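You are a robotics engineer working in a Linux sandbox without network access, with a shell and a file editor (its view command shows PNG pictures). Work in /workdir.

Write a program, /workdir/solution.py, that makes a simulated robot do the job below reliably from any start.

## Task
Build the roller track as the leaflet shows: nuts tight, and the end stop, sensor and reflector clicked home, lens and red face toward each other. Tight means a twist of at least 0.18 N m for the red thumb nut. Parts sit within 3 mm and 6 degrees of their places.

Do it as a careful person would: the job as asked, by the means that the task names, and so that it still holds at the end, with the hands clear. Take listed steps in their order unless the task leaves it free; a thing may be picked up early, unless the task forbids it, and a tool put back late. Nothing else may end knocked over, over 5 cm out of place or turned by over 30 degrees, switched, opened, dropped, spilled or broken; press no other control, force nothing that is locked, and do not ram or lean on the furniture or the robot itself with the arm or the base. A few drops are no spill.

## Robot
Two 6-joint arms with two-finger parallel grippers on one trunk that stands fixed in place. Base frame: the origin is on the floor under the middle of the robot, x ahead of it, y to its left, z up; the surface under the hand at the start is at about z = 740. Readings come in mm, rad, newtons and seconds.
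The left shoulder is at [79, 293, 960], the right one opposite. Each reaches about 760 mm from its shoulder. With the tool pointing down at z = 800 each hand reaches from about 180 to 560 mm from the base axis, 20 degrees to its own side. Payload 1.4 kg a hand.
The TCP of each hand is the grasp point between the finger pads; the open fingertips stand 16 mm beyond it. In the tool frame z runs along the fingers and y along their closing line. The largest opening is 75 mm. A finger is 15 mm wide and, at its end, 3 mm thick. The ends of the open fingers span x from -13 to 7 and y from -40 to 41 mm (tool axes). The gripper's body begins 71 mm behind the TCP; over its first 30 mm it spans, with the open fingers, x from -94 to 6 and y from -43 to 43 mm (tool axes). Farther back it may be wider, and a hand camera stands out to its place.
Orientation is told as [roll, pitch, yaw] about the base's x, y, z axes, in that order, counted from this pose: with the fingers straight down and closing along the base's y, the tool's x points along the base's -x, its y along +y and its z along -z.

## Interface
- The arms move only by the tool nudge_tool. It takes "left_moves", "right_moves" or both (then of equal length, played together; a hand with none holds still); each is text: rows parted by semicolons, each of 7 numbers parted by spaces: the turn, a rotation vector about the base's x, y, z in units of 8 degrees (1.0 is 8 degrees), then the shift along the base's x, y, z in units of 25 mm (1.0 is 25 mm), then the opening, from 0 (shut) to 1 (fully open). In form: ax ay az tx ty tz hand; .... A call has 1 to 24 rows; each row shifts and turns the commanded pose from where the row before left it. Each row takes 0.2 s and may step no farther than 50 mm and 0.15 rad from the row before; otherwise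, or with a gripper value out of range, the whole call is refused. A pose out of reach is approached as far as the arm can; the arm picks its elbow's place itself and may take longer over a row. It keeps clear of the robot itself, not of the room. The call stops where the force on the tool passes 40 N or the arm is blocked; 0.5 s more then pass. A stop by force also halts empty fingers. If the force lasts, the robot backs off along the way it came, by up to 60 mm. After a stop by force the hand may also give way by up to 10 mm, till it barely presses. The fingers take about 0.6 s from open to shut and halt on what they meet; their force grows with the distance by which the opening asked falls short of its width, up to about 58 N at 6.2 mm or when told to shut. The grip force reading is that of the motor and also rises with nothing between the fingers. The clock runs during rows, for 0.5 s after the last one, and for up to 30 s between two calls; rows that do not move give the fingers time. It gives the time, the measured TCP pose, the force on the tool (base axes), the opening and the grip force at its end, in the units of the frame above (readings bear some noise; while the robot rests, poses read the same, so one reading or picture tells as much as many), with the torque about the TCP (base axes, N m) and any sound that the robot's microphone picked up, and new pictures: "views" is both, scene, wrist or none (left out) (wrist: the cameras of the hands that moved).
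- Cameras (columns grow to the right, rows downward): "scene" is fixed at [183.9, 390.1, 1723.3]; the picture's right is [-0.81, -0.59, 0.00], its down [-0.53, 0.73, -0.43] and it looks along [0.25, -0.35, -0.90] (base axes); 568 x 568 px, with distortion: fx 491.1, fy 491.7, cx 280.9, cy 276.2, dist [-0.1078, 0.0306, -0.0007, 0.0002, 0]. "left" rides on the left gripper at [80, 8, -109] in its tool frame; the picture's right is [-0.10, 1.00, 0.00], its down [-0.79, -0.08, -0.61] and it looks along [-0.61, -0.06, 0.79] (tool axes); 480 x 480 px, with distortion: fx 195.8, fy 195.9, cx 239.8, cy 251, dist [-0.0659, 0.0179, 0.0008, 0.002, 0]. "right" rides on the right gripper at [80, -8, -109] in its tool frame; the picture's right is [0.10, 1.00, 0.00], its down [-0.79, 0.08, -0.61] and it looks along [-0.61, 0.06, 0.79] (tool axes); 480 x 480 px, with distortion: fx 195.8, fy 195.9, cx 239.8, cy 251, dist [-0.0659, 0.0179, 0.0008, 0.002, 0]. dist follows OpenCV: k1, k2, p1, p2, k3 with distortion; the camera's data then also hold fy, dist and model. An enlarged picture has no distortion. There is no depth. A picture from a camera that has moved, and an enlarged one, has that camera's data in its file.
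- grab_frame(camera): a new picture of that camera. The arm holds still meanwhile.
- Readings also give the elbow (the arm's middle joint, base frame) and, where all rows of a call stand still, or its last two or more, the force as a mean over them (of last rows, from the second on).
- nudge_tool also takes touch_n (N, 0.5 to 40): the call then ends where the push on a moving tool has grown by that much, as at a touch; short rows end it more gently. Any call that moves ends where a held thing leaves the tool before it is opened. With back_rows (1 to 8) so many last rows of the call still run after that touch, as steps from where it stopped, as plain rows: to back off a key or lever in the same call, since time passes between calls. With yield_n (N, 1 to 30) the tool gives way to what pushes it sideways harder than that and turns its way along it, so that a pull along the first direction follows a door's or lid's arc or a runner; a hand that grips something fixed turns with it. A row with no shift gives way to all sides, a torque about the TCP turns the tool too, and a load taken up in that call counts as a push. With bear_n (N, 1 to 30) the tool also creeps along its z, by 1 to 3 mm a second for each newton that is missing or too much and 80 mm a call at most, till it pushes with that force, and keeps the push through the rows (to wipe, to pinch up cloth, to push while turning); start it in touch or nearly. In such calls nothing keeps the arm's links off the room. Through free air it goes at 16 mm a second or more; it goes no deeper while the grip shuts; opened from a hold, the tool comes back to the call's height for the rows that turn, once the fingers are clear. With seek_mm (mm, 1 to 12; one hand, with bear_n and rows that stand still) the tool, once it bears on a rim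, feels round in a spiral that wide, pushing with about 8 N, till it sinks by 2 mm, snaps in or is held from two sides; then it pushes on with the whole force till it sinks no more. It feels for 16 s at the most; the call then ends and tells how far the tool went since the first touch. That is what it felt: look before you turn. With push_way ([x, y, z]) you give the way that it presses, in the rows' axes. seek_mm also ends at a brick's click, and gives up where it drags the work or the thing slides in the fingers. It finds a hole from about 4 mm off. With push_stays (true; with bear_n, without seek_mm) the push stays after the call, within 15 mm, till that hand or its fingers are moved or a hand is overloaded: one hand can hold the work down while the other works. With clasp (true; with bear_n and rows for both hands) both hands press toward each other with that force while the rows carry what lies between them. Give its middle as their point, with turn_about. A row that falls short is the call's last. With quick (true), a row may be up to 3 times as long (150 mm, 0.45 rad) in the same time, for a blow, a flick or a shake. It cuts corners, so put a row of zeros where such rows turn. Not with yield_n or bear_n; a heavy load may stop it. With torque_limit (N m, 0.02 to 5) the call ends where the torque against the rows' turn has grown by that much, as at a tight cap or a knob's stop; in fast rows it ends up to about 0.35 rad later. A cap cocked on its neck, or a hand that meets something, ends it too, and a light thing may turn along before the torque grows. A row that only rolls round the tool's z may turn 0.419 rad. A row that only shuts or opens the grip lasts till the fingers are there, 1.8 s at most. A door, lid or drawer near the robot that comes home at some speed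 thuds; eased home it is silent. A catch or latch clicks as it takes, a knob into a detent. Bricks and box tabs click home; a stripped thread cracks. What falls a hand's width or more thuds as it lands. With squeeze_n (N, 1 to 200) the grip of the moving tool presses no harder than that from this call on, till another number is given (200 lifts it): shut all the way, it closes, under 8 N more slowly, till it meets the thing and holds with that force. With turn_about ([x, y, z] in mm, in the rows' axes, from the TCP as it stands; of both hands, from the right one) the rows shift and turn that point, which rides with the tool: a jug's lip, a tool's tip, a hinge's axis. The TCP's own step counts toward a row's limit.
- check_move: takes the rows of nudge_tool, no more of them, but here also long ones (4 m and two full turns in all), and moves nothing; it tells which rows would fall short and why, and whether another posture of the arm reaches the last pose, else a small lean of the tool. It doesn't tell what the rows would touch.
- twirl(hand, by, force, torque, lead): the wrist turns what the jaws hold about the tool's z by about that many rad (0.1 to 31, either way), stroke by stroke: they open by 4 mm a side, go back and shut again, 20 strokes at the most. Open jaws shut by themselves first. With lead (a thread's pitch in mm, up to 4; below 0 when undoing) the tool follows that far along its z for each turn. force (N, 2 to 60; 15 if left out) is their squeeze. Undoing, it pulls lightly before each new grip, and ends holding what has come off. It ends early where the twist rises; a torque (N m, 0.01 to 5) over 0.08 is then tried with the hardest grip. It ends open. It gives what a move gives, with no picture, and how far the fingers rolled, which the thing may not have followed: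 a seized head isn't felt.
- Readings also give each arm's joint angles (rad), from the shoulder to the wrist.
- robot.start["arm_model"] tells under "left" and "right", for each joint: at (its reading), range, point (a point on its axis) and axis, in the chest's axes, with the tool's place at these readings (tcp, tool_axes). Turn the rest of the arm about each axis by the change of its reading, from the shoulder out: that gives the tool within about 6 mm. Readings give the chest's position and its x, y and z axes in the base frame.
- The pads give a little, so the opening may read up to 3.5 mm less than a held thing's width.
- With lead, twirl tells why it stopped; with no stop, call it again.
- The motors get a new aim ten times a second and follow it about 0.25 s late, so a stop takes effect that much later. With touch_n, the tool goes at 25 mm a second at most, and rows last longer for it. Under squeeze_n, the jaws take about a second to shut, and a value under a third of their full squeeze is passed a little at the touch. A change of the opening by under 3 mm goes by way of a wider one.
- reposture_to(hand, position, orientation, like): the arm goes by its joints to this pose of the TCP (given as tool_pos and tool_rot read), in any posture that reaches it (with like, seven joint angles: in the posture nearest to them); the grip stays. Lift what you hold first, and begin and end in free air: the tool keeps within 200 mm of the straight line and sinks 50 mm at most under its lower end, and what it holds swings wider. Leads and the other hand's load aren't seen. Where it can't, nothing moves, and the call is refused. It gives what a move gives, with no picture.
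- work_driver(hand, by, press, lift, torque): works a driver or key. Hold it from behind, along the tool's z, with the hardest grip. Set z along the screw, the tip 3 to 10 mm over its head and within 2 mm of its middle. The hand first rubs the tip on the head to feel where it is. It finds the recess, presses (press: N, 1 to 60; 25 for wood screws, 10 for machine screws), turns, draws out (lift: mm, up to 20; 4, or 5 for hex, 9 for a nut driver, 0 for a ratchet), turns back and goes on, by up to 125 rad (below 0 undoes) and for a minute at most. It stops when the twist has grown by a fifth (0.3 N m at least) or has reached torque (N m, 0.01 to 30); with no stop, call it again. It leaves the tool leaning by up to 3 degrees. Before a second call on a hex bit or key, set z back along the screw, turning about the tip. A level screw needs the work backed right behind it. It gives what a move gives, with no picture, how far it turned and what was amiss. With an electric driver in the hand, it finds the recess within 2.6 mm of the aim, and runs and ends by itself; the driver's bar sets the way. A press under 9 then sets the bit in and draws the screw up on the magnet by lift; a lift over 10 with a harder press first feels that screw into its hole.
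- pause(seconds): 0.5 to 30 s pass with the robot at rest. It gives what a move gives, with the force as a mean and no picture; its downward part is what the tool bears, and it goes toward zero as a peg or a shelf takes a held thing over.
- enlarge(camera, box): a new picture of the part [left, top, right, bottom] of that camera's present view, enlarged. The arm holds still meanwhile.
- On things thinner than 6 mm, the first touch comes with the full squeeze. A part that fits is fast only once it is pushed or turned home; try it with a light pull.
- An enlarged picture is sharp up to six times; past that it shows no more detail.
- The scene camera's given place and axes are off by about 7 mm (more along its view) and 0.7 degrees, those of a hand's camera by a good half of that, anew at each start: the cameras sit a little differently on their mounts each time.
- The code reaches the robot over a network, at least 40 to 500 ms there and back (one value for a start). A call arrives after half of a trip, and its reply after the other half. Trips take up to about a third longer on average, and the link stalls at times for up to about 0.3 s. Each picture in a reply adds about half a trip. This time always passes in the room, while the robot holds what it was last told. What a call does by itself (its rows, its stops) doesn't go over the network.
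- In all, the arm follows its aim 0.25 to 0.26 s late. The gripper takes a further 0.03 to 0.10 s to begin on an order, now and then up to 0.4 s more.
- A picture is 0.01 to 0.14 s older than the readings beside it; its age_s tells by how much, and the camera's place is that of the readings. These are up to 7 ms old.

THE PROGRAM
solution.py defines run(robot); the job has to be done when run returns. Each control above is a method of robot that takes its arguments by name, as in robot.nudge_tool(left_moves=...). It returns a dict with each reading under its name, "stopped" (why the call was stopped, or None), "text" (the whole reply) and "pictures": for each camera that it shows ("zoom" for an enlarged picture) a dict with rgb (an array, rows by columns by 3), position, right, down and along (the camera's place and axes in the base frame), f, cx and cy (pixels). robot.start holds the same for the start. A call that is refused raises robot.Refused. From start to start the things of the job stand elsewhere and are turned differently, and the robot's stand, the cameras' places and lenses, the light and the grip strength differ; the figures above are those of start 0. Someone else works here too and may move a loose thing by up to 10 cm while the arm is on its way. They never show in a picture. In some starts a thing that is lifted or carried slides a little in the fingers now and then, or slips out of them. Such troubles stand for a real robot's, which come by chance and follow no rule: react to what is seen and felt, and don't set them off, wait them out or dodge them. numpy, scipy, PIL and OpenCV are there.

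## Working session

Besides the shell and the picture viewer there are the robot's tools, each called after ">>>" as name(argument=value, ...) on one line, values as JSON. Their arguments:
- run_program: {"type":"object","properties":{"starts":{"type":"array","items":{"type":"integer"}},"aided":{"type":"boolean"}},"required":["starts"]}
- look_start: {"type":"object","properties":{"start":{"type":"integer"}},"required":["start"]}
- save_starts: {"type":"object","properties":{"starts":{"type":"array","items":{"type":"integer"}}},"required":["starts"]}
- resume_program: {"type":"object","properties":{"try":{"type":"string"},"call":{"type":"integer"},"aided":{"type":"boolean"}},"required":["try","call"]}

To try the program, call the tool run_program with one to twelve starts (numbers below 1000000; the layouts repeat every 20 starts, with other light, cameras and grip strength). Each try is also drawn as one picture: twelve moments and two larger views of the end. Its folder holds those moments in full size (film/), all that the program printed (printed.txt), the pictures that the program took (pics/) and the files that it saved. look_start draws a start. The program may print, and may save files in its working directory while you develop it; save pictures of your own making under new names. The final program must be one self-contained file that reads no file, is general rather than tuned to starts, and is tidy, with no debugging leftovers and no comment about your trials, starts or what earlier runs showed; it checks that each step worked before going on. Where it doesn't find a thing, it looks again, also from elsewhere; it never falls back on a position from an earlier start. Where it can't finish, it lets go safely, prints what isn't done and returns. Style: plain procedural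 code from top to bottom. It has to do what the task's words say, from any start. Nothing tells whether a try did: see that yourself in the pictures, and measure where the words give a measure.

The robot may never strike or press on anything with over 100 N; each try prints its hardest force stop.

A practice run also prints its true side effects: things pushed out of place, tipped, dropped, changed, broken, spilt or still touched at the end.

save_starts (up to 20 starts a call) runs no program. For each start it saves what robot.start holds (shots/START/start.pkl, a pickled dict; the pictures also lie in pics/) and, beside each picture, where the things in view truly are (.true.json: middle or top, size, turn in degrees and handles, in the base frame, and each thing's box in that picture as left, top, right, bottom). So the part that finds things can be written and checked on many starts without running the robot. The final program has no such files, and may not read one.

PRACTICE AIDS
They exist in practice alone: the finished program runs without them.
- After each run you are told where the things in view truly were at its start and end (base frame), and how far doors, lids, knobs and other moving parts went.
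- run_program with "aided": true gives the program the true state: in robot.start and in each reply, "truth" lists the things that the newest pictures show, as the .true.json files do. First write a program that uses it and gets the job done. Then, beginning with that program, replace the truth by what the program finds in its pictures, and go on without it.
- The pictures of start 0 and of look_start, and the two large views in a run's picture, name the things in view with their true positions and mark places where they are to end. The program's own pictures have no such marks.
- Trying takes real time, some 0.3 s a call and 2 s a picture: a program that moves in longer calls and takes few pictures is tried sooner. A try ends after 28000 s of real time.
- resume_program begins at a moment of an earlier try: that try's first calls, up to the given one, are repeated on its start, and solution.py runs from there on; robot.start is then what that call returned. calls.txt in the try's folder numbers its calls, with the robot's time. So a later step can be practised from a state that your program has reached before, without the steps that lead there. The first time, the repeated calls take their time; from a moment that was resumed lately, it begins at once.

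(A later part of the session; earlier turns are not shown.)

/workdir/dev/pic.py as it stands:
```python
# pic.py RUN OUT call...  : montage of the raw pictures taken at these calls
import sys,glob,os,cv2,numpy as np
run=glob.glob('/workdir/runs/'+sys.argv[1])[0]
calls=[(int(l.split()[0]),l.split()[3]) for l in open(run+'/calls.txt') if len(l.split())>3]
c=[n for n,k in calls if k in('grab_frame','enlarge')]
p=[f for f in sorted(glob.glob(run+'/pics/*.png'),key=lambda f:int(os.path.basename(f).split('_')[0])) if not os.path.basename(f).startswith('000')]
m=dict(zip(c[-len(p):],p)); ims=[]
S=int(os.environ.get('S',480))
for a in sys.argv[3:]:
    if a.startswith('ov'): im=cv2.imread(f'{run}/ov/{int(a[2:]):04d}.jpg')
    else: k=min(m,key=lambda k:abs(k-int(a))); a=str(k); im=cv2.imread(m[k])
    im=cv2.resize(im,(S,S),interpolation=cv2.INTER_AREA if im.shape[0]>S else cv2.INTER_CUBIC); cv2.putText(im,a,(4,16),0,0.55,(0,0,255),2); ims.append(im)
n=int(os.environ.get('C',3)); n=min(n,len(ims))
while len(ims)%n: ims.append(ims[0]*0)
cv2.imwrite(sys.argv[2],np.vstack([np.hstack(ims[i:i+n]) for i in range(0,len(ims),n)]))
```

```bash
cd /workdir && grep -E "fit (holder|reflector|stop|sensor) " runs/035_start70/log.txt | awk '$1>30 {printf "%s %s %s %s n%s | ", $1,$4,$5,$7,$11}'; echo; awk '$1>=1151 && $1<=1200' runs/035_start70/log.txt | grep -E "arrive|fit plate" | cut -c1-130
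```

```text
139 holder ov143 0.00 n0 | 142 holder ov144 0.00 n0 | 145 holder ov145 0.99 n68 | 493 holder ov287 0.00 n0 | 496 holder ov288 1.00 n13 | 498 holder ov289 0.00 n0 | 503 holder ov294 0.00 n0 | 506 holder ov295 0.94 n16 | 508 holder ov296 0.00 n0 | 522 holder ov301 0.00 n0 | 525 holder ov302 1.00 n15 | 527 holder ov303 0.00 n0 | 569 holder ov318 0.00 n0 | 572 holder ov319 1.00 n11 | 574 holder ov320 0.00 n0 | 580 holder ov325 0.00 n0 | 583 holder ov326 0.94 n16 | 585 holder ov327 0.00 n0 | 594 holder ov332 0.95 n66 | 596 holder ov333 0.00 n0 | 598 holder ov334 0.96 n48 | 624 holder ov344 1.00 n28 | 627 holder ov345 0.95 n42 | 629 holder ov346 0.96 n25 | 1153 holder ov488 0.98 n106 | 1153 stop ov488 0.58 n60 | 1155 holder ov489 0.99 n119 | 1155 stop ov489 0.65 n60 | 1162 stop ov490 0.67 n24 | 1165 stop ov492 0.00 n0 | 1172 stop ov494 0.00 n0 | 1173 stop ov495 0.80 n122 | 1177 stop ov496 0.00 n0 | 1178 stop ov497 0.77 n97 | 1180 stop ov498 0.00 n0 | 1181 stop ov499 0.73 n77 | 1183 stop ov500 0.00 n0 | 1184 stop ov501 0.70 n74 | 1188 stop ov502 0.79 n101 | 1191 sensor ov503 0.55 n20 | 1193 holder ov504 0.92 n52 | 1195 holder ov505 0.88 n90 | 1198 holder ov506 0.93 n102 | 1198 sensor ov507 0.87 n38 | 1198 sensor ov508 0.74 n61 | 1198 sensor ov509 0.88 n58 | 1201 sensor ov510 0.74 n101 | 1203 sensor ov511 0.85 n48 | 1205 sensor ov512 1.00 n48 | 1209 sensor ov513 0.97 n34 | 1213 sensor ov515 1.00 n22 | 1218 sensor ov517 0.81 n21 | 1219 sensor ov518 0.90 n121 | 1223 sensor ov519 0.83 n23 | 1224 sensor ov520 0.89 n132 | 1226 sensor ov521 0.88 n17 | 1227 sensor ov522 0.95 n106 | 1229 sensor ov523 0.93 n15 | 1230 sensor ov524 0.92 n98 | 1234 sensor ov525 0.83 n134 | 1237 holder ov526 0.92 n128 | 1237 reflector ov526 0.53 n15 | 1238 reflector ov527 0.07 n92 | 1241 holder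 ov528 0.94 n88 | 1241 reflector ov528 0.11 n45 | 1242 reflector ov529 0.07 n101 | 1244 holder ov530 0.95 n88 | 1244 reflector ov530 0.04 n23 | 1246 holder ov531 0.92 n79 | 1246 reflector ov531 0.03 n39 | 1256 holder ov532 0.93 n110 | 1259 holder ov533 0.95 n81 | 1261 holder ov534 0.91 n103 | 1261 reflector ov535 0.86 n28 | 1261 reflector ov536 0.62 n37 | 1261 reflector ov537 0.47 n32 | 1263 reflector ov538 0.79 n19 | 1265 reflector ov539 0.61 n33 | 1272 reflector ov540 1.00 n23 | 1275 reflector ov541 0.95 n40 | 1281 reflector ov542 0.92 n59 | 1283 reflector ov543 0.61 n18 | 1284 reflector ov544 0.35 n118 | 1286 reflector ov545 0.93 n29 | 1288 reflector ov546 0.88 n33 | 1295 reflector ov547 1.00 n31 | 1298 reflector ov548 1.00 n31 | 1304 reflector ov549 0.94 n34 | 1306 reflector ov550 0.31 n54 | 1308 holder ov551 0.94 n137 | 1311 holder ov552 0.97 n76 | 1313 holder ov553 0.99 n145 | 1313 reflector ov554 0.32 n44 | 1313 reflector ov555 0.94 n33 | 1313 reflector ov556 0.23 n65 | 1313 reflector ov557 1.00 n17 | 1313 reflector ov558 1.00 n28 | 1313 reflector ov559 1.00 n39 | 
1151 1851.9   fit plate ov487 share 0.99 sup 0.51 n 112 surprise 1.0 slack 0
1152 1856.4   arrive r free move [ 132. -238.    2.] off [0.68 2.   1.13] dq [ 4 -2 -1 -1  1  6] F [0.5 0.2 1.8]
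1154 1858.5   arrive r free move [ -1.  -3. -37.] off [ 1.65 -0.38  0.2 ] dq [  1   7 -12   6   2  -5] F [0.5 0.7 1.7]
1156 1860.8   arrive r free move [ -2.  -0. -28.] off [-0.13 -1.6  -0.57] dq [-4  1  1 -2 -2 -4] F [0.4 0.3 1.6]
1157 1861.7   arrive r free move [ 0.  1. -0.] off [-0.73 -0.94 -1.36] dq [-2  0  5 -4  1  0] F [ 1.  -0.2  1.6]
1158 1862.7   arrive r free move [1. 1. 2.] off [-0.07 -1.01  0.2 ] dq [ 0  4 -8  8  6  0] F [-5.5  0.4  1. ]
1160 1865.5   arrive r free move [-0.  0. 14.] off [-0.71 -0.02 -1.87] dq [ 0  5 -1  2  0  0] F [-0.9 -0.3 -2.9]
1161 1867.4   arrive r free move [ 0.  0. 25.] off [ 0.14 -0.16 -0.25] dq [ 0  1 -1  0  0 -1] F [-2.1 -0.6 -3.6]
1163 1871.2   arrive r free move [-71. 204.   4.] off [ 0.76 -0.59 -0.83] dq [-2 -1  5 -8 -1 -8] F [ 0.5 -0.4  1.2]
1164 1871.2   fit plate ov491 share 0.93 sup 0.90 n 192 surprise 1.3 slack 0
1166 1877.2   arrive l free move [ 182. -430.  -68.] off [-0.29  0.24  3.11] dq [  3 -14   8  -5  13   3] F [-6.6  1.4 -1.6]
1167 1877.2   fit plate ov493 share 0.97 sup 0.93 n 64 surprise 1.2 slack 0
1168 1878.9   arrive r free move [ -1.   1. -17.] off [0.74 0.47 0.86] dq [ 1  1 -5  3  2  5] F [-0.7  0.5  0.2]
1169 1879.9   arrive r free move [-0. -0.  0.] off [-0.1   0.92 -0.22] dq [ 0  0  1 -3 -5  1] F [1.3 0.5 1.2]
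1170 1880.8   arrive r free move [-1. -1. -0.] off [-2.97 -0.96 -1.58] dq [ 0  5 -1 11 -2 -2] F [-2.6 -1.7  0.3]
1171 1881.8   arrive r free move [ 3.  1. -0.] off [-2.2  -0.77 -0.87] dq [1 2 1 7 3 0] F [-1.  -1.1  0.2]
1172 1881.8   fit plate ov494 share 0.95 sup 0.92 n 187 surprise 0.7 slack 0
1173 1881.8   fit plate ov495 share 0.63 sup 0.47 n 19 surprise 2.4 slack 0
1174 1883.8   arrive r free move [ 3.  1. -0.] off [-2.09 -0.68 -0.59] dq [ 0  2 -1 10  0  5] F [-2.5 -0.6  0. ]
1175 1884.7   arrive r free move [1. 1. 5.] off [ 1.15  0.54 -2.42] dq [  0   3   5 -14   0   0] F [ 2.7  1.3 -0.1]
1176 1885.7   arrive r free move [ 0. -0.  0.] off [0.25 0.11 0.1 ] dq [ 0  0 -1  0  0  0] F [ 1.9  1.2 -1.3]
1177 1885.7   fit plate ov496 share 0.92 sup 0.88 n 191 surprise 0.9 slack 0
1178 1885.7   fit plate ov497 share 0.87 sup 0.83 n 15 surprise 1.7 slack 0
1179 1888.1   arrive r push move [-0. -0. -9.] off [-0.69 -0.24 -3.31] dq [  1   4   7 -10   3   1] F [0.8 0.9 1.8]
1180 1888.1   fit plate ov498 share 0.95 sup 0.92 n 194 surprise 0.5 slack 0
1181 1888.1   fit plate ov499 share 0.71 sup 0.66 n 14 surprise 2.1 slack 0
1182 1890.2   arrive r push move [ 0.  0. -3.] off [-0.25  0.4  -0.88] dq [ 0  1  2 -3 -2  1] F [2.7 1.  8.4]
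1183 1890.2   fit plate ov500 share 0.96 sup 0.93 n 198 surprise 1.0 slack 0
1184 1890.2   fit plate ov501 share 0.92 sup 0.89 n 13 surprise 1.7 slack 0
1185 1892.1   arrive r push move [0. 0. 0.] off [0.35 0.12 0.55] dq [ 0 -1 -1  0  0 -1] F [1.2 0.  0. ]
1187 1895.5   arrive r free move [ 0.  0. 45.] off [1.1  0.71 0.18] dq [ 0 -2  3 -8 -1  0] F [ 0.  -0.8 -2.1]
1188 1895.5   fit plate ov502 share 0.80 sup 0.69 n 15 surprise 1.7 slack 0
1189 1902.2   arrive l free move [-185.  429.   65.] off [-0.14  0.51  1.68] dq [-6  2 -9  9 -8 -3] F [3.8 1.6 1.2]
1190 1907.0   arrive r free move [-115. -180.  125.] off [-0.2   2.3   0.54] dq [ 7 -9  6 -5 -1  5] F [2.  0.8 0.7]
1192 1911.8   arrive r free move [ 52.  21. -50.] off [-0.55 -1.65 -1.16] dq [-5  7 -3  5  0 -3] F [-3.8 -1.3 -1.9]
1193 1911.8   fit plate ov504 share 0.94 sup 0.88 n 98 surprise 1.5 slack 0
1194 1916.0   arrive r free move [-40.  74. -15.] off [1.61 0.56 0.42] dq [-2 -2  0 -8 -1 -5] F [3.2 0.7 0. ]
1195 1916.0   fit plate ov505 share 0.99 sup 0.89 n 76 surprise 0.5 slack 0
1197 1923.5   arrive r free move [  -2. -148.   -1.] off [-2.87  0.98  0.17] dq [ 3 -5  4  6  6 11] F [ 1.3 -0.7  0. ]
1198 1923.5   fit plate ov506 share 0.92 sup 0.88 n 24 surprise 3.9 slack 0
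1200 1931.4   arrive r free move [-12.  51.  64.] off [ 2.49 -1.42 -0.84] dq [  0   2   2 -13   4  -1] F [ 0.8 -0.5 -0.7]
```

```bash
cd /workdir && S=480 C=4 python dev/pic.py 035_start70 tmp/a.png ov346 ov487 ov488 ov489 ov490 ov491 ov492 ov494 ov500 ov504 ov505 ov506
```

```text
(no output)
```

View /workdir/tmp/a.png

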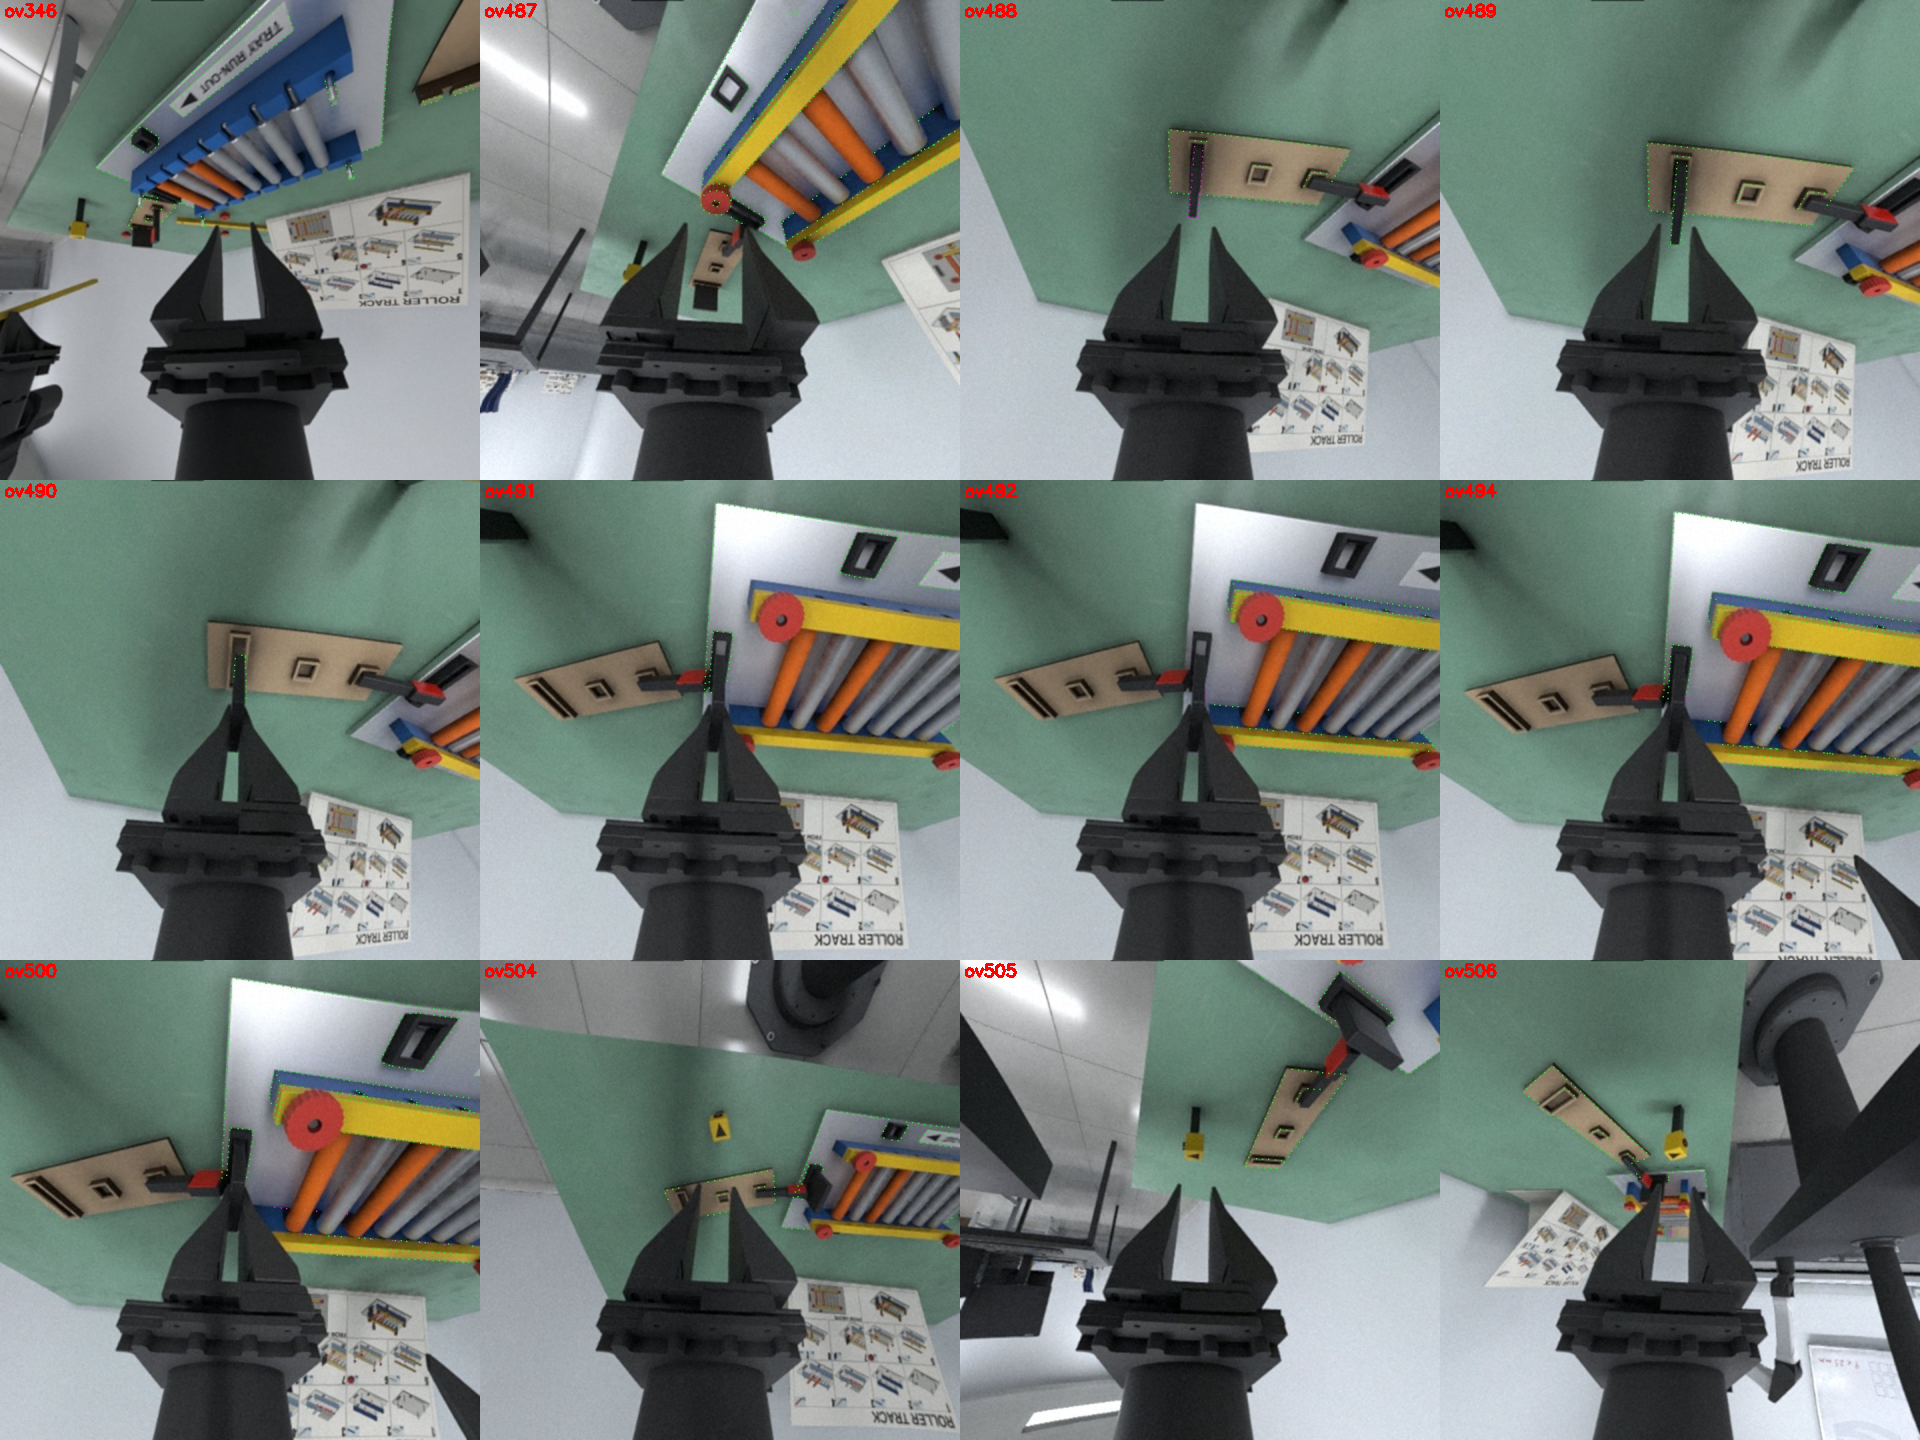

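```bash
cd /workdir; wc -l src/*.py; cat src/a_head.py src/b_kin.py
```

```text
    82 src/a_head.py
    47 src/b_kin.py
   224 src/c_models.py
   266 src/d_vision.py
   289 src/e_belief.py
   301 src/f_motion.py
   372 src/g_survey.py
   353 src/h_plan.py
   231 src/i_handle.py
   165 src/j_bring.py
   261 src/k_steps.py
    19 src/l_run.py
    80 src/z_dev.py
  2690 total
"""Builds the roller track that the leaflet shows, with two soft arms and their hand cameras.

Lengths are in mm and poses are 4 x 4 matrices in the base frame.  Parts are measured by fitting
edge models to pictures; every fit also refines a model of the arms' errors.
"""
import re
from functools import lru_cache
from itertools import product

import cv2
import numpy as np
from scipy.linalg import eigh
from scipy.spatial import ConvexHull, distance_matrix
from scipy.spatial.transform import Rotation

TABLE = 740.0
HANDS = ('left', 'right')
SIDE = {'left': 1, 'right': -1}
UP = np.array([0.0, 0.0, 1.0])


# ---------------------------------------------------------------- geometry

def shift(x=0.0, y=0.0, z=0.0):
    T = np.eye(4)
    T[:3, 3] = x, y, z
    return T


def spin(axis, angle):
    T = np.eye(4)
    j, k = (axis + 1) % 3, (axis + 2) % 3
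    T[j, j] = T[k, k] = np.cos(angle)
    T[k, j] = np.sin(angle)
    T[j, k] = -T[k, j]
    return T


def rot_x(degrees):
    return spin(0, np.radians(degrees))


def rot_y(degrees):
    return spin(1, np.radians(degrees))


def rot_z(degrees):
    return spin(2, np.radians(degrees))


def inverse(T):
    out = np.eye(4)
    out[:3, :3] = T[:3, :3].T
    out[:3, 3] = -T[:3, :3].T @ T[:3, 3]
    return out


def apply(T, points):
    return np.asarray(points, float) @ T[:3, :3].T + T[:3, 3]


def nudged(T, d):
    """T shifted by d[:3] and turned about its own origin by d[3:], both in the outer axes."""
    out = np.eye(4)
    out[:3, :3] = cv2.Rodrigues(np.array(d[3:6], float))[0] @ T[:3, :3]
    out[:3, 3] = T[:3, 3] + d[:3]
    return out


def gap(A, B):
    """The d with nudged(B, d) == A."""
    return np.r_[A[:3, 3] - B[:3, 3], Rotation.from_matrix(A[:3, :3] @ B[:3, :3].T).as_rotvec()]


def unit(v):
    return v / np.maximum(np.linalg.norm(v, axis=-1, keepdims=True), 1e-9)


def yaw_of(T):
    return np.degrees(np.arctan2(T[1, 0], T[0, 0]))


# ---------------------------------------------------------------- arm kinematics

JOINT_LOW = np.array([-2.583, -1.536, 0.26, -1.536, 0.035, -2.059])
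JOINT_HIGH = np.array([3.019, 2.059, 3.054, 1.536, 3.107, 2.059])
TOOL_DOWN = rot_y(180)


def chain(hand, q):
    """The tool's pose, and a point on each joint's axis with that axis."""
    s = -SIDE[hand]
    links = ((shift(60, 300 * SIDE[hand], 960), 2, s, 0), (shift(20, 0, 0), 1, 1, 0), (shift(0, 0, 264), 1, 1, 0),
             (shift(-60, 0, 245), 1, 1, 0), (shift(0, 0, 74), 0, s, np.pi / 2), (np.eye(4), 2, s, 0))
    T, points, axes = np.eye(4), [], []
    for (link, axis, sign, zero), angle in zip(links, q):
        T = T @ link @ spin(axis, sign * (angle - zero))
        points.append(T[:3, 3])
        axes.append(sign * T[:3, axis])
    return T @ shift(44, 0, 166.3), np.array(points), np.array(axes)


def forward(hand, q):
    return chain(hand, q)[0]


def jacobian(hand, q):
    T, points, axes = chain(hand, q)
    return T, np.vstack([np.cross(axes, T[:3, 3] - points).T, axes.T])


def joints_for(hand, T):
    """Joint angles for a tool pose or a stack of them; the arm is stretched toward one out of reach."""
    s = -SIDE[hand]
    x, y, z, place = (T[..., :3, k] for k in range(4))
    wrist = place - 44 * x - 166.3 * z - (60, 300 * SIDE[hand], 960)
    heading = np.arctan2(wrist[..., 1], wrist[..., 0])
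    cos, sin = np.cos(heading), np.sin(heading)
    pitch = np.arctan2(cos * z[..., 0] + sin * z[..., 1], -z[..., 2])
    yaw = np.arcsin(np.clip(cos * z[..., 1] - sin * z[..., 0], -1, 1))
    unrolled = -np.stack([np.cos(pitch) * cos, np.cos(pitch) * sin, np.sin(pitch)], -1)
    roll = np.arctan2(-(unrolled * y).sum(-1), (unrolled * x).sum(-1))
    out, up = np.hypot(wrist[..., 0], wrist[..., 1]) - 20 - 74 * np.sin(pitch), wrist[..., 2] + 74 * np.cos(pitch)
    fore, bent = np.hypot(60, 245), np.arctan2(60, 245)
    elbow = np.arccos(np.clip((out ** 2 + up ** 2 - 264 ** 2 - fore ** 2) / (2 * 264 * fore), -1, 1))
    shoulder = np.arctan2(out, up) - np.arctan2(fore * np.sin(elbow), 264 + fore * np.cos(elbow))
    return np.stack([s * heading, shoulder, elbow + bent, np.pi - pitch - shoulder - elbow - bent, np.pi / 2 - s * yaw, s * roll], -1)
```

```bash
cd /workdir; cat src/f_motion.py
```

```text
# ---------------------------------------------------------------- moving

STICTION = np.array([5, 14, 10, 7, 8, 8]) * 1e-3
STIFFNESS = np.array([80, 80, 80, 10, 10, 10]) * 1e3
SCATTER = np.array([25, 40, 40, 30, 25, 30]) * 1e-4
JOINT_STEP = np.array([0.09, 0.08, 0.09, 0.12, 0.12, 0.4])
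TRAVEL_HEIGHT = 125.0


class Trouble(Exception):
    """A step did not work out."""


def tool_pose(position, heading=0.0, pitch=0.0, roll=0.0):
    """Fingers down, then leaning forward by pitch, with forward turned to heading."""
    return shift(*position) @ rot_z(heading) @ rot_y(-pitch) @ rot_z(roll) @ TOOL_DOWN


def strain(hand, T):
    """How awkward a tool pose (or each of a stack) is for an arm: about 0 to 3, infinite where out of reach."""
    q = joints_for(hand, T) - arms[hand]['offsets']
    base, elbow, yaw = q[..., 0], q[..., 2], q[..., 4]
    spare = np.minimum(q - JOINT_LOW, JOINT_HIGH - q)[..., [1, 3, 4, 5]].min(-1)
    off_trunk = T[..., 0, 3] - 190 * T[..., 0, 2] - 235 + 0.6 * np.maximum(T[..., 2, 3] - 790, 0)
    cost = 2 * ramp(elbow, 1.1, 0.45) ** 2 + ramp(elbow, 2.2, 2.8) + ramp(spare, 0.3, 0.06) + 0.3 * np.abs(yaw - np.pi / 2)
    cost = cost + ramp(base, 0.7, 1.25) + ramp(off_trunk, 35, 0)
    return np.where((elbow < 0.45) | (elbow > 2.8) | (spare < 0.06) | (np.abs(base) > 1.25) | (off_trunk < 0), np.inf, cost)


def toward_shoulder(hand, T):
    return unit(np.array([60, 300 * SIDE[hand], T[2, 3]]) - T[:3, 3])


def raised(hand, T, height):
    """The tool pose T lifted, and drawn in, leant or rolled back as far as the arm's reach demands."""
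    back, unroll = toward_shoulder(hand, T), SIDE[hand] * np.sign(joints_for(hand, T)[5])
    for step in range(30):
        for lean, roll in ((0, 0), (step, 0), (step, step)):
            pose = nudged(T, np.r_[height * UP + 5 * step * back, 0.01 * lean * np.cross(UP, back)]) @ rot_z(roll * unroll)
            if strain(hand, pose) < 2.6 + 0.05 * step:
                return pose
    return shift(*height * (UP + back)) @ T


def line(hand, start, goal):
    """Joint angles along a straight line of the tool."""
    d = gap(goal, start)
    count = int(np.linalg.norm(d[:3]) / 8 + np.linalg.norm(d[3:]) / 0.05) + 1
    return [joints_for(hand, nudged(start, d * k / count)) for k in range(1, count + 1)]


def paced(hand, path, speed, rate):
    """The path from the present joints on, cut into rows that the arm can follow; speed and rate are in mm and rad a row."""
    corners = np.array([true_joints(hand), *path])
    fine = np.vstack([np.linspace(a, b, int(np.abs(b - a).max() / 0.03) + 1, endpoint=False)
                      for a, b in zip(corners, corners[1:])] + [corners[-1]])
    poses = [forward(hand, q) for q in fine]
    steps = np.array([gap(b, a) for a, b in zip(poses, poses[1:])])
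    slow = np.where(fine[1:, 2] < 0.9, 0.6, 1)
    cost = np.max([np.linalg.norm(steps[:, :3], axis=1) / speed, np.linalg.norm(steps[:, 3:], axis=1) / rate,
                   np.abs(np.diff(fine, axis=0) / JOINT_STEP).max(1) / slow], axis=0)
    clock = np.r_[0, np.cumsum(cost + 1e-9)]
    count = int(clock[-1]) + 1 + (clock[-1] > 0.5) + (clock[-1] > 3)
    shares = np.minimum(np.minimum(np.arange(1, count + 1) * 0.5, np.arange(count, 0, -1) * 0.4), 1)
    times = np.cumsum(shares) / shares.sum() * clock[-1]
    return np.stack([np.interp(times, clock, fine[:, j]) for j in range(6)], 1)


def weight_lead(hand, q):
    return arms[hand]['weight'] * jacobian(hand, q)[1][2] / STIFFNESS


def aims_for(hand, rows, push):
    """The commands that take the true joints through these rows, against stiction and backlash, and build up a push."""
    arm, aims = arms[hand], []
    moved_to, aim = true_joints(hand), arm['aim'] - arm['push']
    for k, q in enumerate(rows, 1):
        moving = np.abs(q - moved_to) > 0.0006
        arm['way'] = np.where(moving, np.sign(q - moved_to), 0 if arm['loaded'] else arm['way'])
        fresh = q - arm['offsets'] - arm['wobble'] + arm['sag'] + weight_lead(hand, q)
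        fresh += np.where(moving, arm['way'] * (arm['stick'] + arm['backlash']), arm['play'] * arm['backlash'])
        aim = np.where(moving | arm['loaded'], fresh, aim)
        moved_to, arm['loaded'] = np.where(moving, q, moved_to), False
        aims.append(aim + arm['push'] + (push - arm['push']) * k / len(rows))
    arm['push'] = push
    return aims


def rows_for(hand, aims, opening=None, quick=False):
    arm, rows = arms[hand], []
    opening = arm['opening'] if opening is None else opening
    for aim in aims:
        aim = np.clip(aim, JOINT_LOW + [0, 0, 0.12, 0, 0, 0], JOINT_HIGH)
        d = gap(forward(hand, aim), forward(hand, arm['aim']))
        parts = int(max(np.linalg.norm(d[:3]) / 49, np.linalg.norm(d[3:]) / (0.44 if quick else 0.148))) + 1
        rows += [np.r_[np.degrees(d[3:]) / 8 / parts, d[:3] / 25 / parts, opening / 75]] * parts
        arm['aim'] = aim
    return rows


def lose_aim(hand):
    """The robot has shifted its command by itself, to about where the tool is."""
    arms[hand].update(aim=arms[hand]['read'], push=np.zeros(6), astray=True)


def restate_aim(hand):
    """Gives the command outright, which rows cannot do."""
    q = arms[hand]['aim']
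    T = forward(hand, q) @ TOOL_DOWN
    try:
        reply = take_readings(session['robot'].reposture_to(hand=hand, position=T[:3, 3].tolist(), like=np.insert(q, 2, 0).tolist(),
                                                            orientation=Rotation.from_matrix(T[:3, :3]).as_euler('xyz').tolist()))
    except session['robot'].Refused:
        return
    arms[hand]['astray'] = False
    if reply['stopped']:
        lose_aim(hand)


def take_back(hand, rows):
    """These rows were not played after all."""
    T = forward(hand, arms[hand]['aim'])
    for row in rows[::-1]:
        T = nudged(T, -np.r_[25 * row[3:6], np.radians(8 * row[:3])])
    arms[hand].update(aim=joints_for(hand, T), astray=True, loaded=True)


def has_slipped_out(hand):
    return arms[hand]['holds'] and arms[hand]['width'] < arms[hand]['grip']['width'] - 5.5


def play(rows, **options):
    """Sends rows for one hand or both."""
    count = max(len(r) for r in rows.values())
    rows = {hand: r + [np.r_[np.zeros(6), r[-1][6]]] * (count - len(r)) for hand, r in rows.items()}
    for first in range(0, count, 24):
        texts = {hand + '_moves': ';'.join(' '.join(f'{v:.5f}' for v in row) for row in r[first:first + 24])
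                 for hand, r in rows.items()}
        try:
            reply = take_readings(session['robot'].nudge_tool(**texts, **options))
        except session['robot'].Refused as refusal:
            for hand in rows:
                take_back(hand, rows[hand][first:])
            raise Trouble(f'a move was refused: {refusal}') from None
        short = re.search(r'out of reach.*?row (\d+)', reply['text'])
        for hand in rows:
            arms[hand]['opening'] = 75 * rows[hand][0][6]
            if reply['stopped']:
                lose_aim(hand)
            elif short:
                take_back(hand, rows[hand][first + int(short[1]) - 1:])
        if short or reply['stopped']:
            raise Trouble('the arm did not get there: ' + (reply['stopped'] or short[0]))
        if any(has_slipped_out(hand) for hand in HANDS):
            raise Trouble('a part has slipped out')


def learn_lag(hand, before, goal):
    """Learns from an arrival in free air how far each joint stays behind its command."""
    arm = arms[hand]
    if arm['astray'] or np.linalg.norm(gap(where(hand), forward(hand, goal)).reshape(2, 3), axis=1) @ (1, 100) > 9:
        arm.update(aim=arm['aim'] - arm['sag'], sag=np.zeros(6))
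        restate_aim(hand)
        return
    short = np.clip(goal - true_joints(hand), -0.015, 0.015) * (np.abs(goal - before) > 0.0006)
    arm['sag'] = np.clip(arm['sag'] + (0.25 + 0.4 * ramp(np.abs(goal - before).sum(), 0.1, 1)) * short, -0.02, 0.02)
    arm['stick'] = np.clip(arm['stick'] + 0.15 * short * arm['way'], 0.3 * STICTION, 2.5 * STICTION)


def follow(paths, speed=36, opening=None, pushes=None, rate=0.11):
    """Takes hands along joint paths.  Where they touch something, pushes gives what each joint is to lead by."""
    rows, before, quick = {}, {}, rate > 0.14
    for hand, path in paths.items():
        before[hand] = true_joints(hand)
        aims = aims_for(hand, paced(hand, path, speed, rate), pushes[hand] if pushes else np.zeros(6))
        rows[hand] = rows_for(hand, aims + aims[-1:], opening, quick)
        arms[hand]['loaded'] = bool(pushes)
    play(rows, **({'quick': True} if quick else {}))
    for hand, path in paths.items():
        note('arrive', hand, before[hand], path[-1], pushes)
        if not pushes:
            learn_lag(hand, before[hand], path[-1])


def push_for(hand, force, point=None):
    """What the joints have to lead by for the tool to push with this force at a point."""
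    T, J = jacobian(hand, true_joints(hand))
    lever = np.zeros(3) if point is None else point - T[:3, 3]
    return J.T @ np.r_[force, np.cross(lever, force)] / STIFFNESS


def slide(hand, goal, speed=12, force=None, point=None):
    follow({hand: line(hand, where(hand), goal)}, speed, pushes=None if force is None else {hand: push_for(hand, force, point)})


def settle(hand, goal, points, tolerance, upright=0.4, tries=4):
    """Brings points that ride on the tool to where the tool pose goal has them.  Tells whether they are there.

    A joint that breaks loose overshoots a little, so as few joints are moved as will do."""
    weights = np.r_[1, 1, upright, 25, 25, 25]
    for attempt in range(tries + 1):
        q = true_joints(hand)
        T, J = jacobian(hand, q)
        misses = np.array([weights * gap(goal @ shift(*point), T @ shift(*point)) for point in points])
        close = np.linalg.norm(misses, axis=1).max() < tolerance
        if close or attempt == tries:
            return close
        slopes, best = np.vstack([weights[:, None] * carried(J, T, T @ shift(*point)) for point in points]), np.inf
        for chosen in list(product((0, 1), repeat=6))[1:]:
            A = slopes * chosen
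            step = np.linalg.solve(A.T @ A + 100 * np.eye(6), A.T @ misses.ravel())
            expected = np.sum((misses.ravel() - A @ step) ** 2) + np.sum((A * SCATTER) ** 2)
            if expected < best and np.abs(step) @ chosen > 0.0007:
                best, aim = expected, q + step
        follow({hand: [aim]}, 12)


def relax(hands):
    follow({hand: [true_joints(hand)] for hand in hands}, pushes={hand: np.zeros(6) for hand in hands})


def set_fingers(openings, **options):
    play({hand: rows_for(hand, [arms[hand]['aim']] * 2, opening) for hand, opening in openings.items()}, **options)


def out_of(T, length):
    """The tool pose T drawn upward in the plane of the pads."""
    return shift(*length * unit(UP - T[2, 1] * T[:3, 1])) @ T


def at_travel_height(hand, T):
    points = [(0, 0, 18), (95, 0, -94), (95, 0, -124)]
    if arms[hand]['holds']:
        points = np.vstack([points, apply(relative(arms[hand]['holds'], hand), frames[arms[hand]['holds']]['model']['points'])])
    return raised(hand, T, max(0, TABLE + TRAVEL_HEIGHT - apply(T, points)[:, 2].min()))


def route(hand, goal):
    """A path to a tool pose: straight if that is close by, else up, across and down."""
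    now = where(hand)
    d = gap(goal, now)
    if np.linalg.norm(d[:2]) < 25 and np.abs(joints_for(hand, goal) - true_joints(hand))[4:].max() < 0.25:
        return line(hand, now, goal)
    top = at_travel_height(hand, goal)
    return line(hand, now, at_travel_height(hand, now)) + [joints_for(hand, top)] + line(hand, top, goal)


def rest_pose(hand):
    return tool_pose((300, 450 * SIDE[hand], 960), 20 * SIDE[hand], 10)


def stand_aside(hand):
    if np.linalg.norm(gap(rest_pose(hand), where(hand))[:3]) > 40:
        follow({hand: route(hand, rest_pose(hand))})


def other(hand):
    return HANDS[hand == 'left']


def skeleton(hand, q):
    """Points along an arm and through its hand."""
    T, joints = chain(hand, q)[:2]
    corners = np.vstack([joints[2:5], apply(T, [(-44, 0, -90), (0, 0, 0), (80, 0, -109)])])
    return np.vstack([np.linspace(a, b, 7) for a, b in zip(corners, corners[1:])])


def travel(hand, goal, opening=None):
    stand_aside(other(hand))
    follow({hand: route(hand, goal)}, opening=opening)


def reach_of(hand, point):
    return np.hypot(point[0] - 60, point[1] - 300 * SIDE[hand])


def reach_to(point):
    return min(reach_of(hand, point) for hand in HANDS)


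def camera_poses(hand, target, dips, distances):
    """Places of a hand's camera, and its tool poses in free air, from which the target shows above the fingertips."""
    poses = np.array([tool_pose(target - distance * (rot_z(heading) @ rot_y(dip))[:3, 0], heading, 90 - dip, roll)
                      for heading in range(0, 360, 15) for dip in dips for distance in distances for roll in (0, 45, -45)])
    eyes, poses = poses[:, :3, 3], poses @ rot_y(12) @ shift(-80, 0, 109)
    usable = (poses[:, 2, 3] > TABLE + TRAVEL_HEIGHT + 18) & (eyes[:, 0] > 200) & (strain(hand, poses) < 1.5)
    return eyes[usable], poses[usable]


def viewpoints(target, count):
    """The nearer hand, and tool poses from which it looks down on the target from different sides."""
    hand = min(HANDS, key=lambda hand: reach_of(hand, target) + 200 * bool(arms[hand]['holds']))
    eyes, poses = camera_poses(hand, target, (30, 38, 46, 55, 65, 78), (290, 350, 430, 520))
    ways, apart, chosen = unit(eyes - target), 0.7, []
    merits = ways[:, 2] - np.linalg.norm(eyes - target, axis=1) / 900 - 0.2 * strain(hand, poses)
    for _ in range(count if len(poses) else 0):
        chosen.append(np.argmax(merits + 1.5 * apart))
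        apart = np.minimum(apart, np.linalg.norm(ways - ways[chosen[-1]], axis=1))
    return hand, poses[chosen]
```

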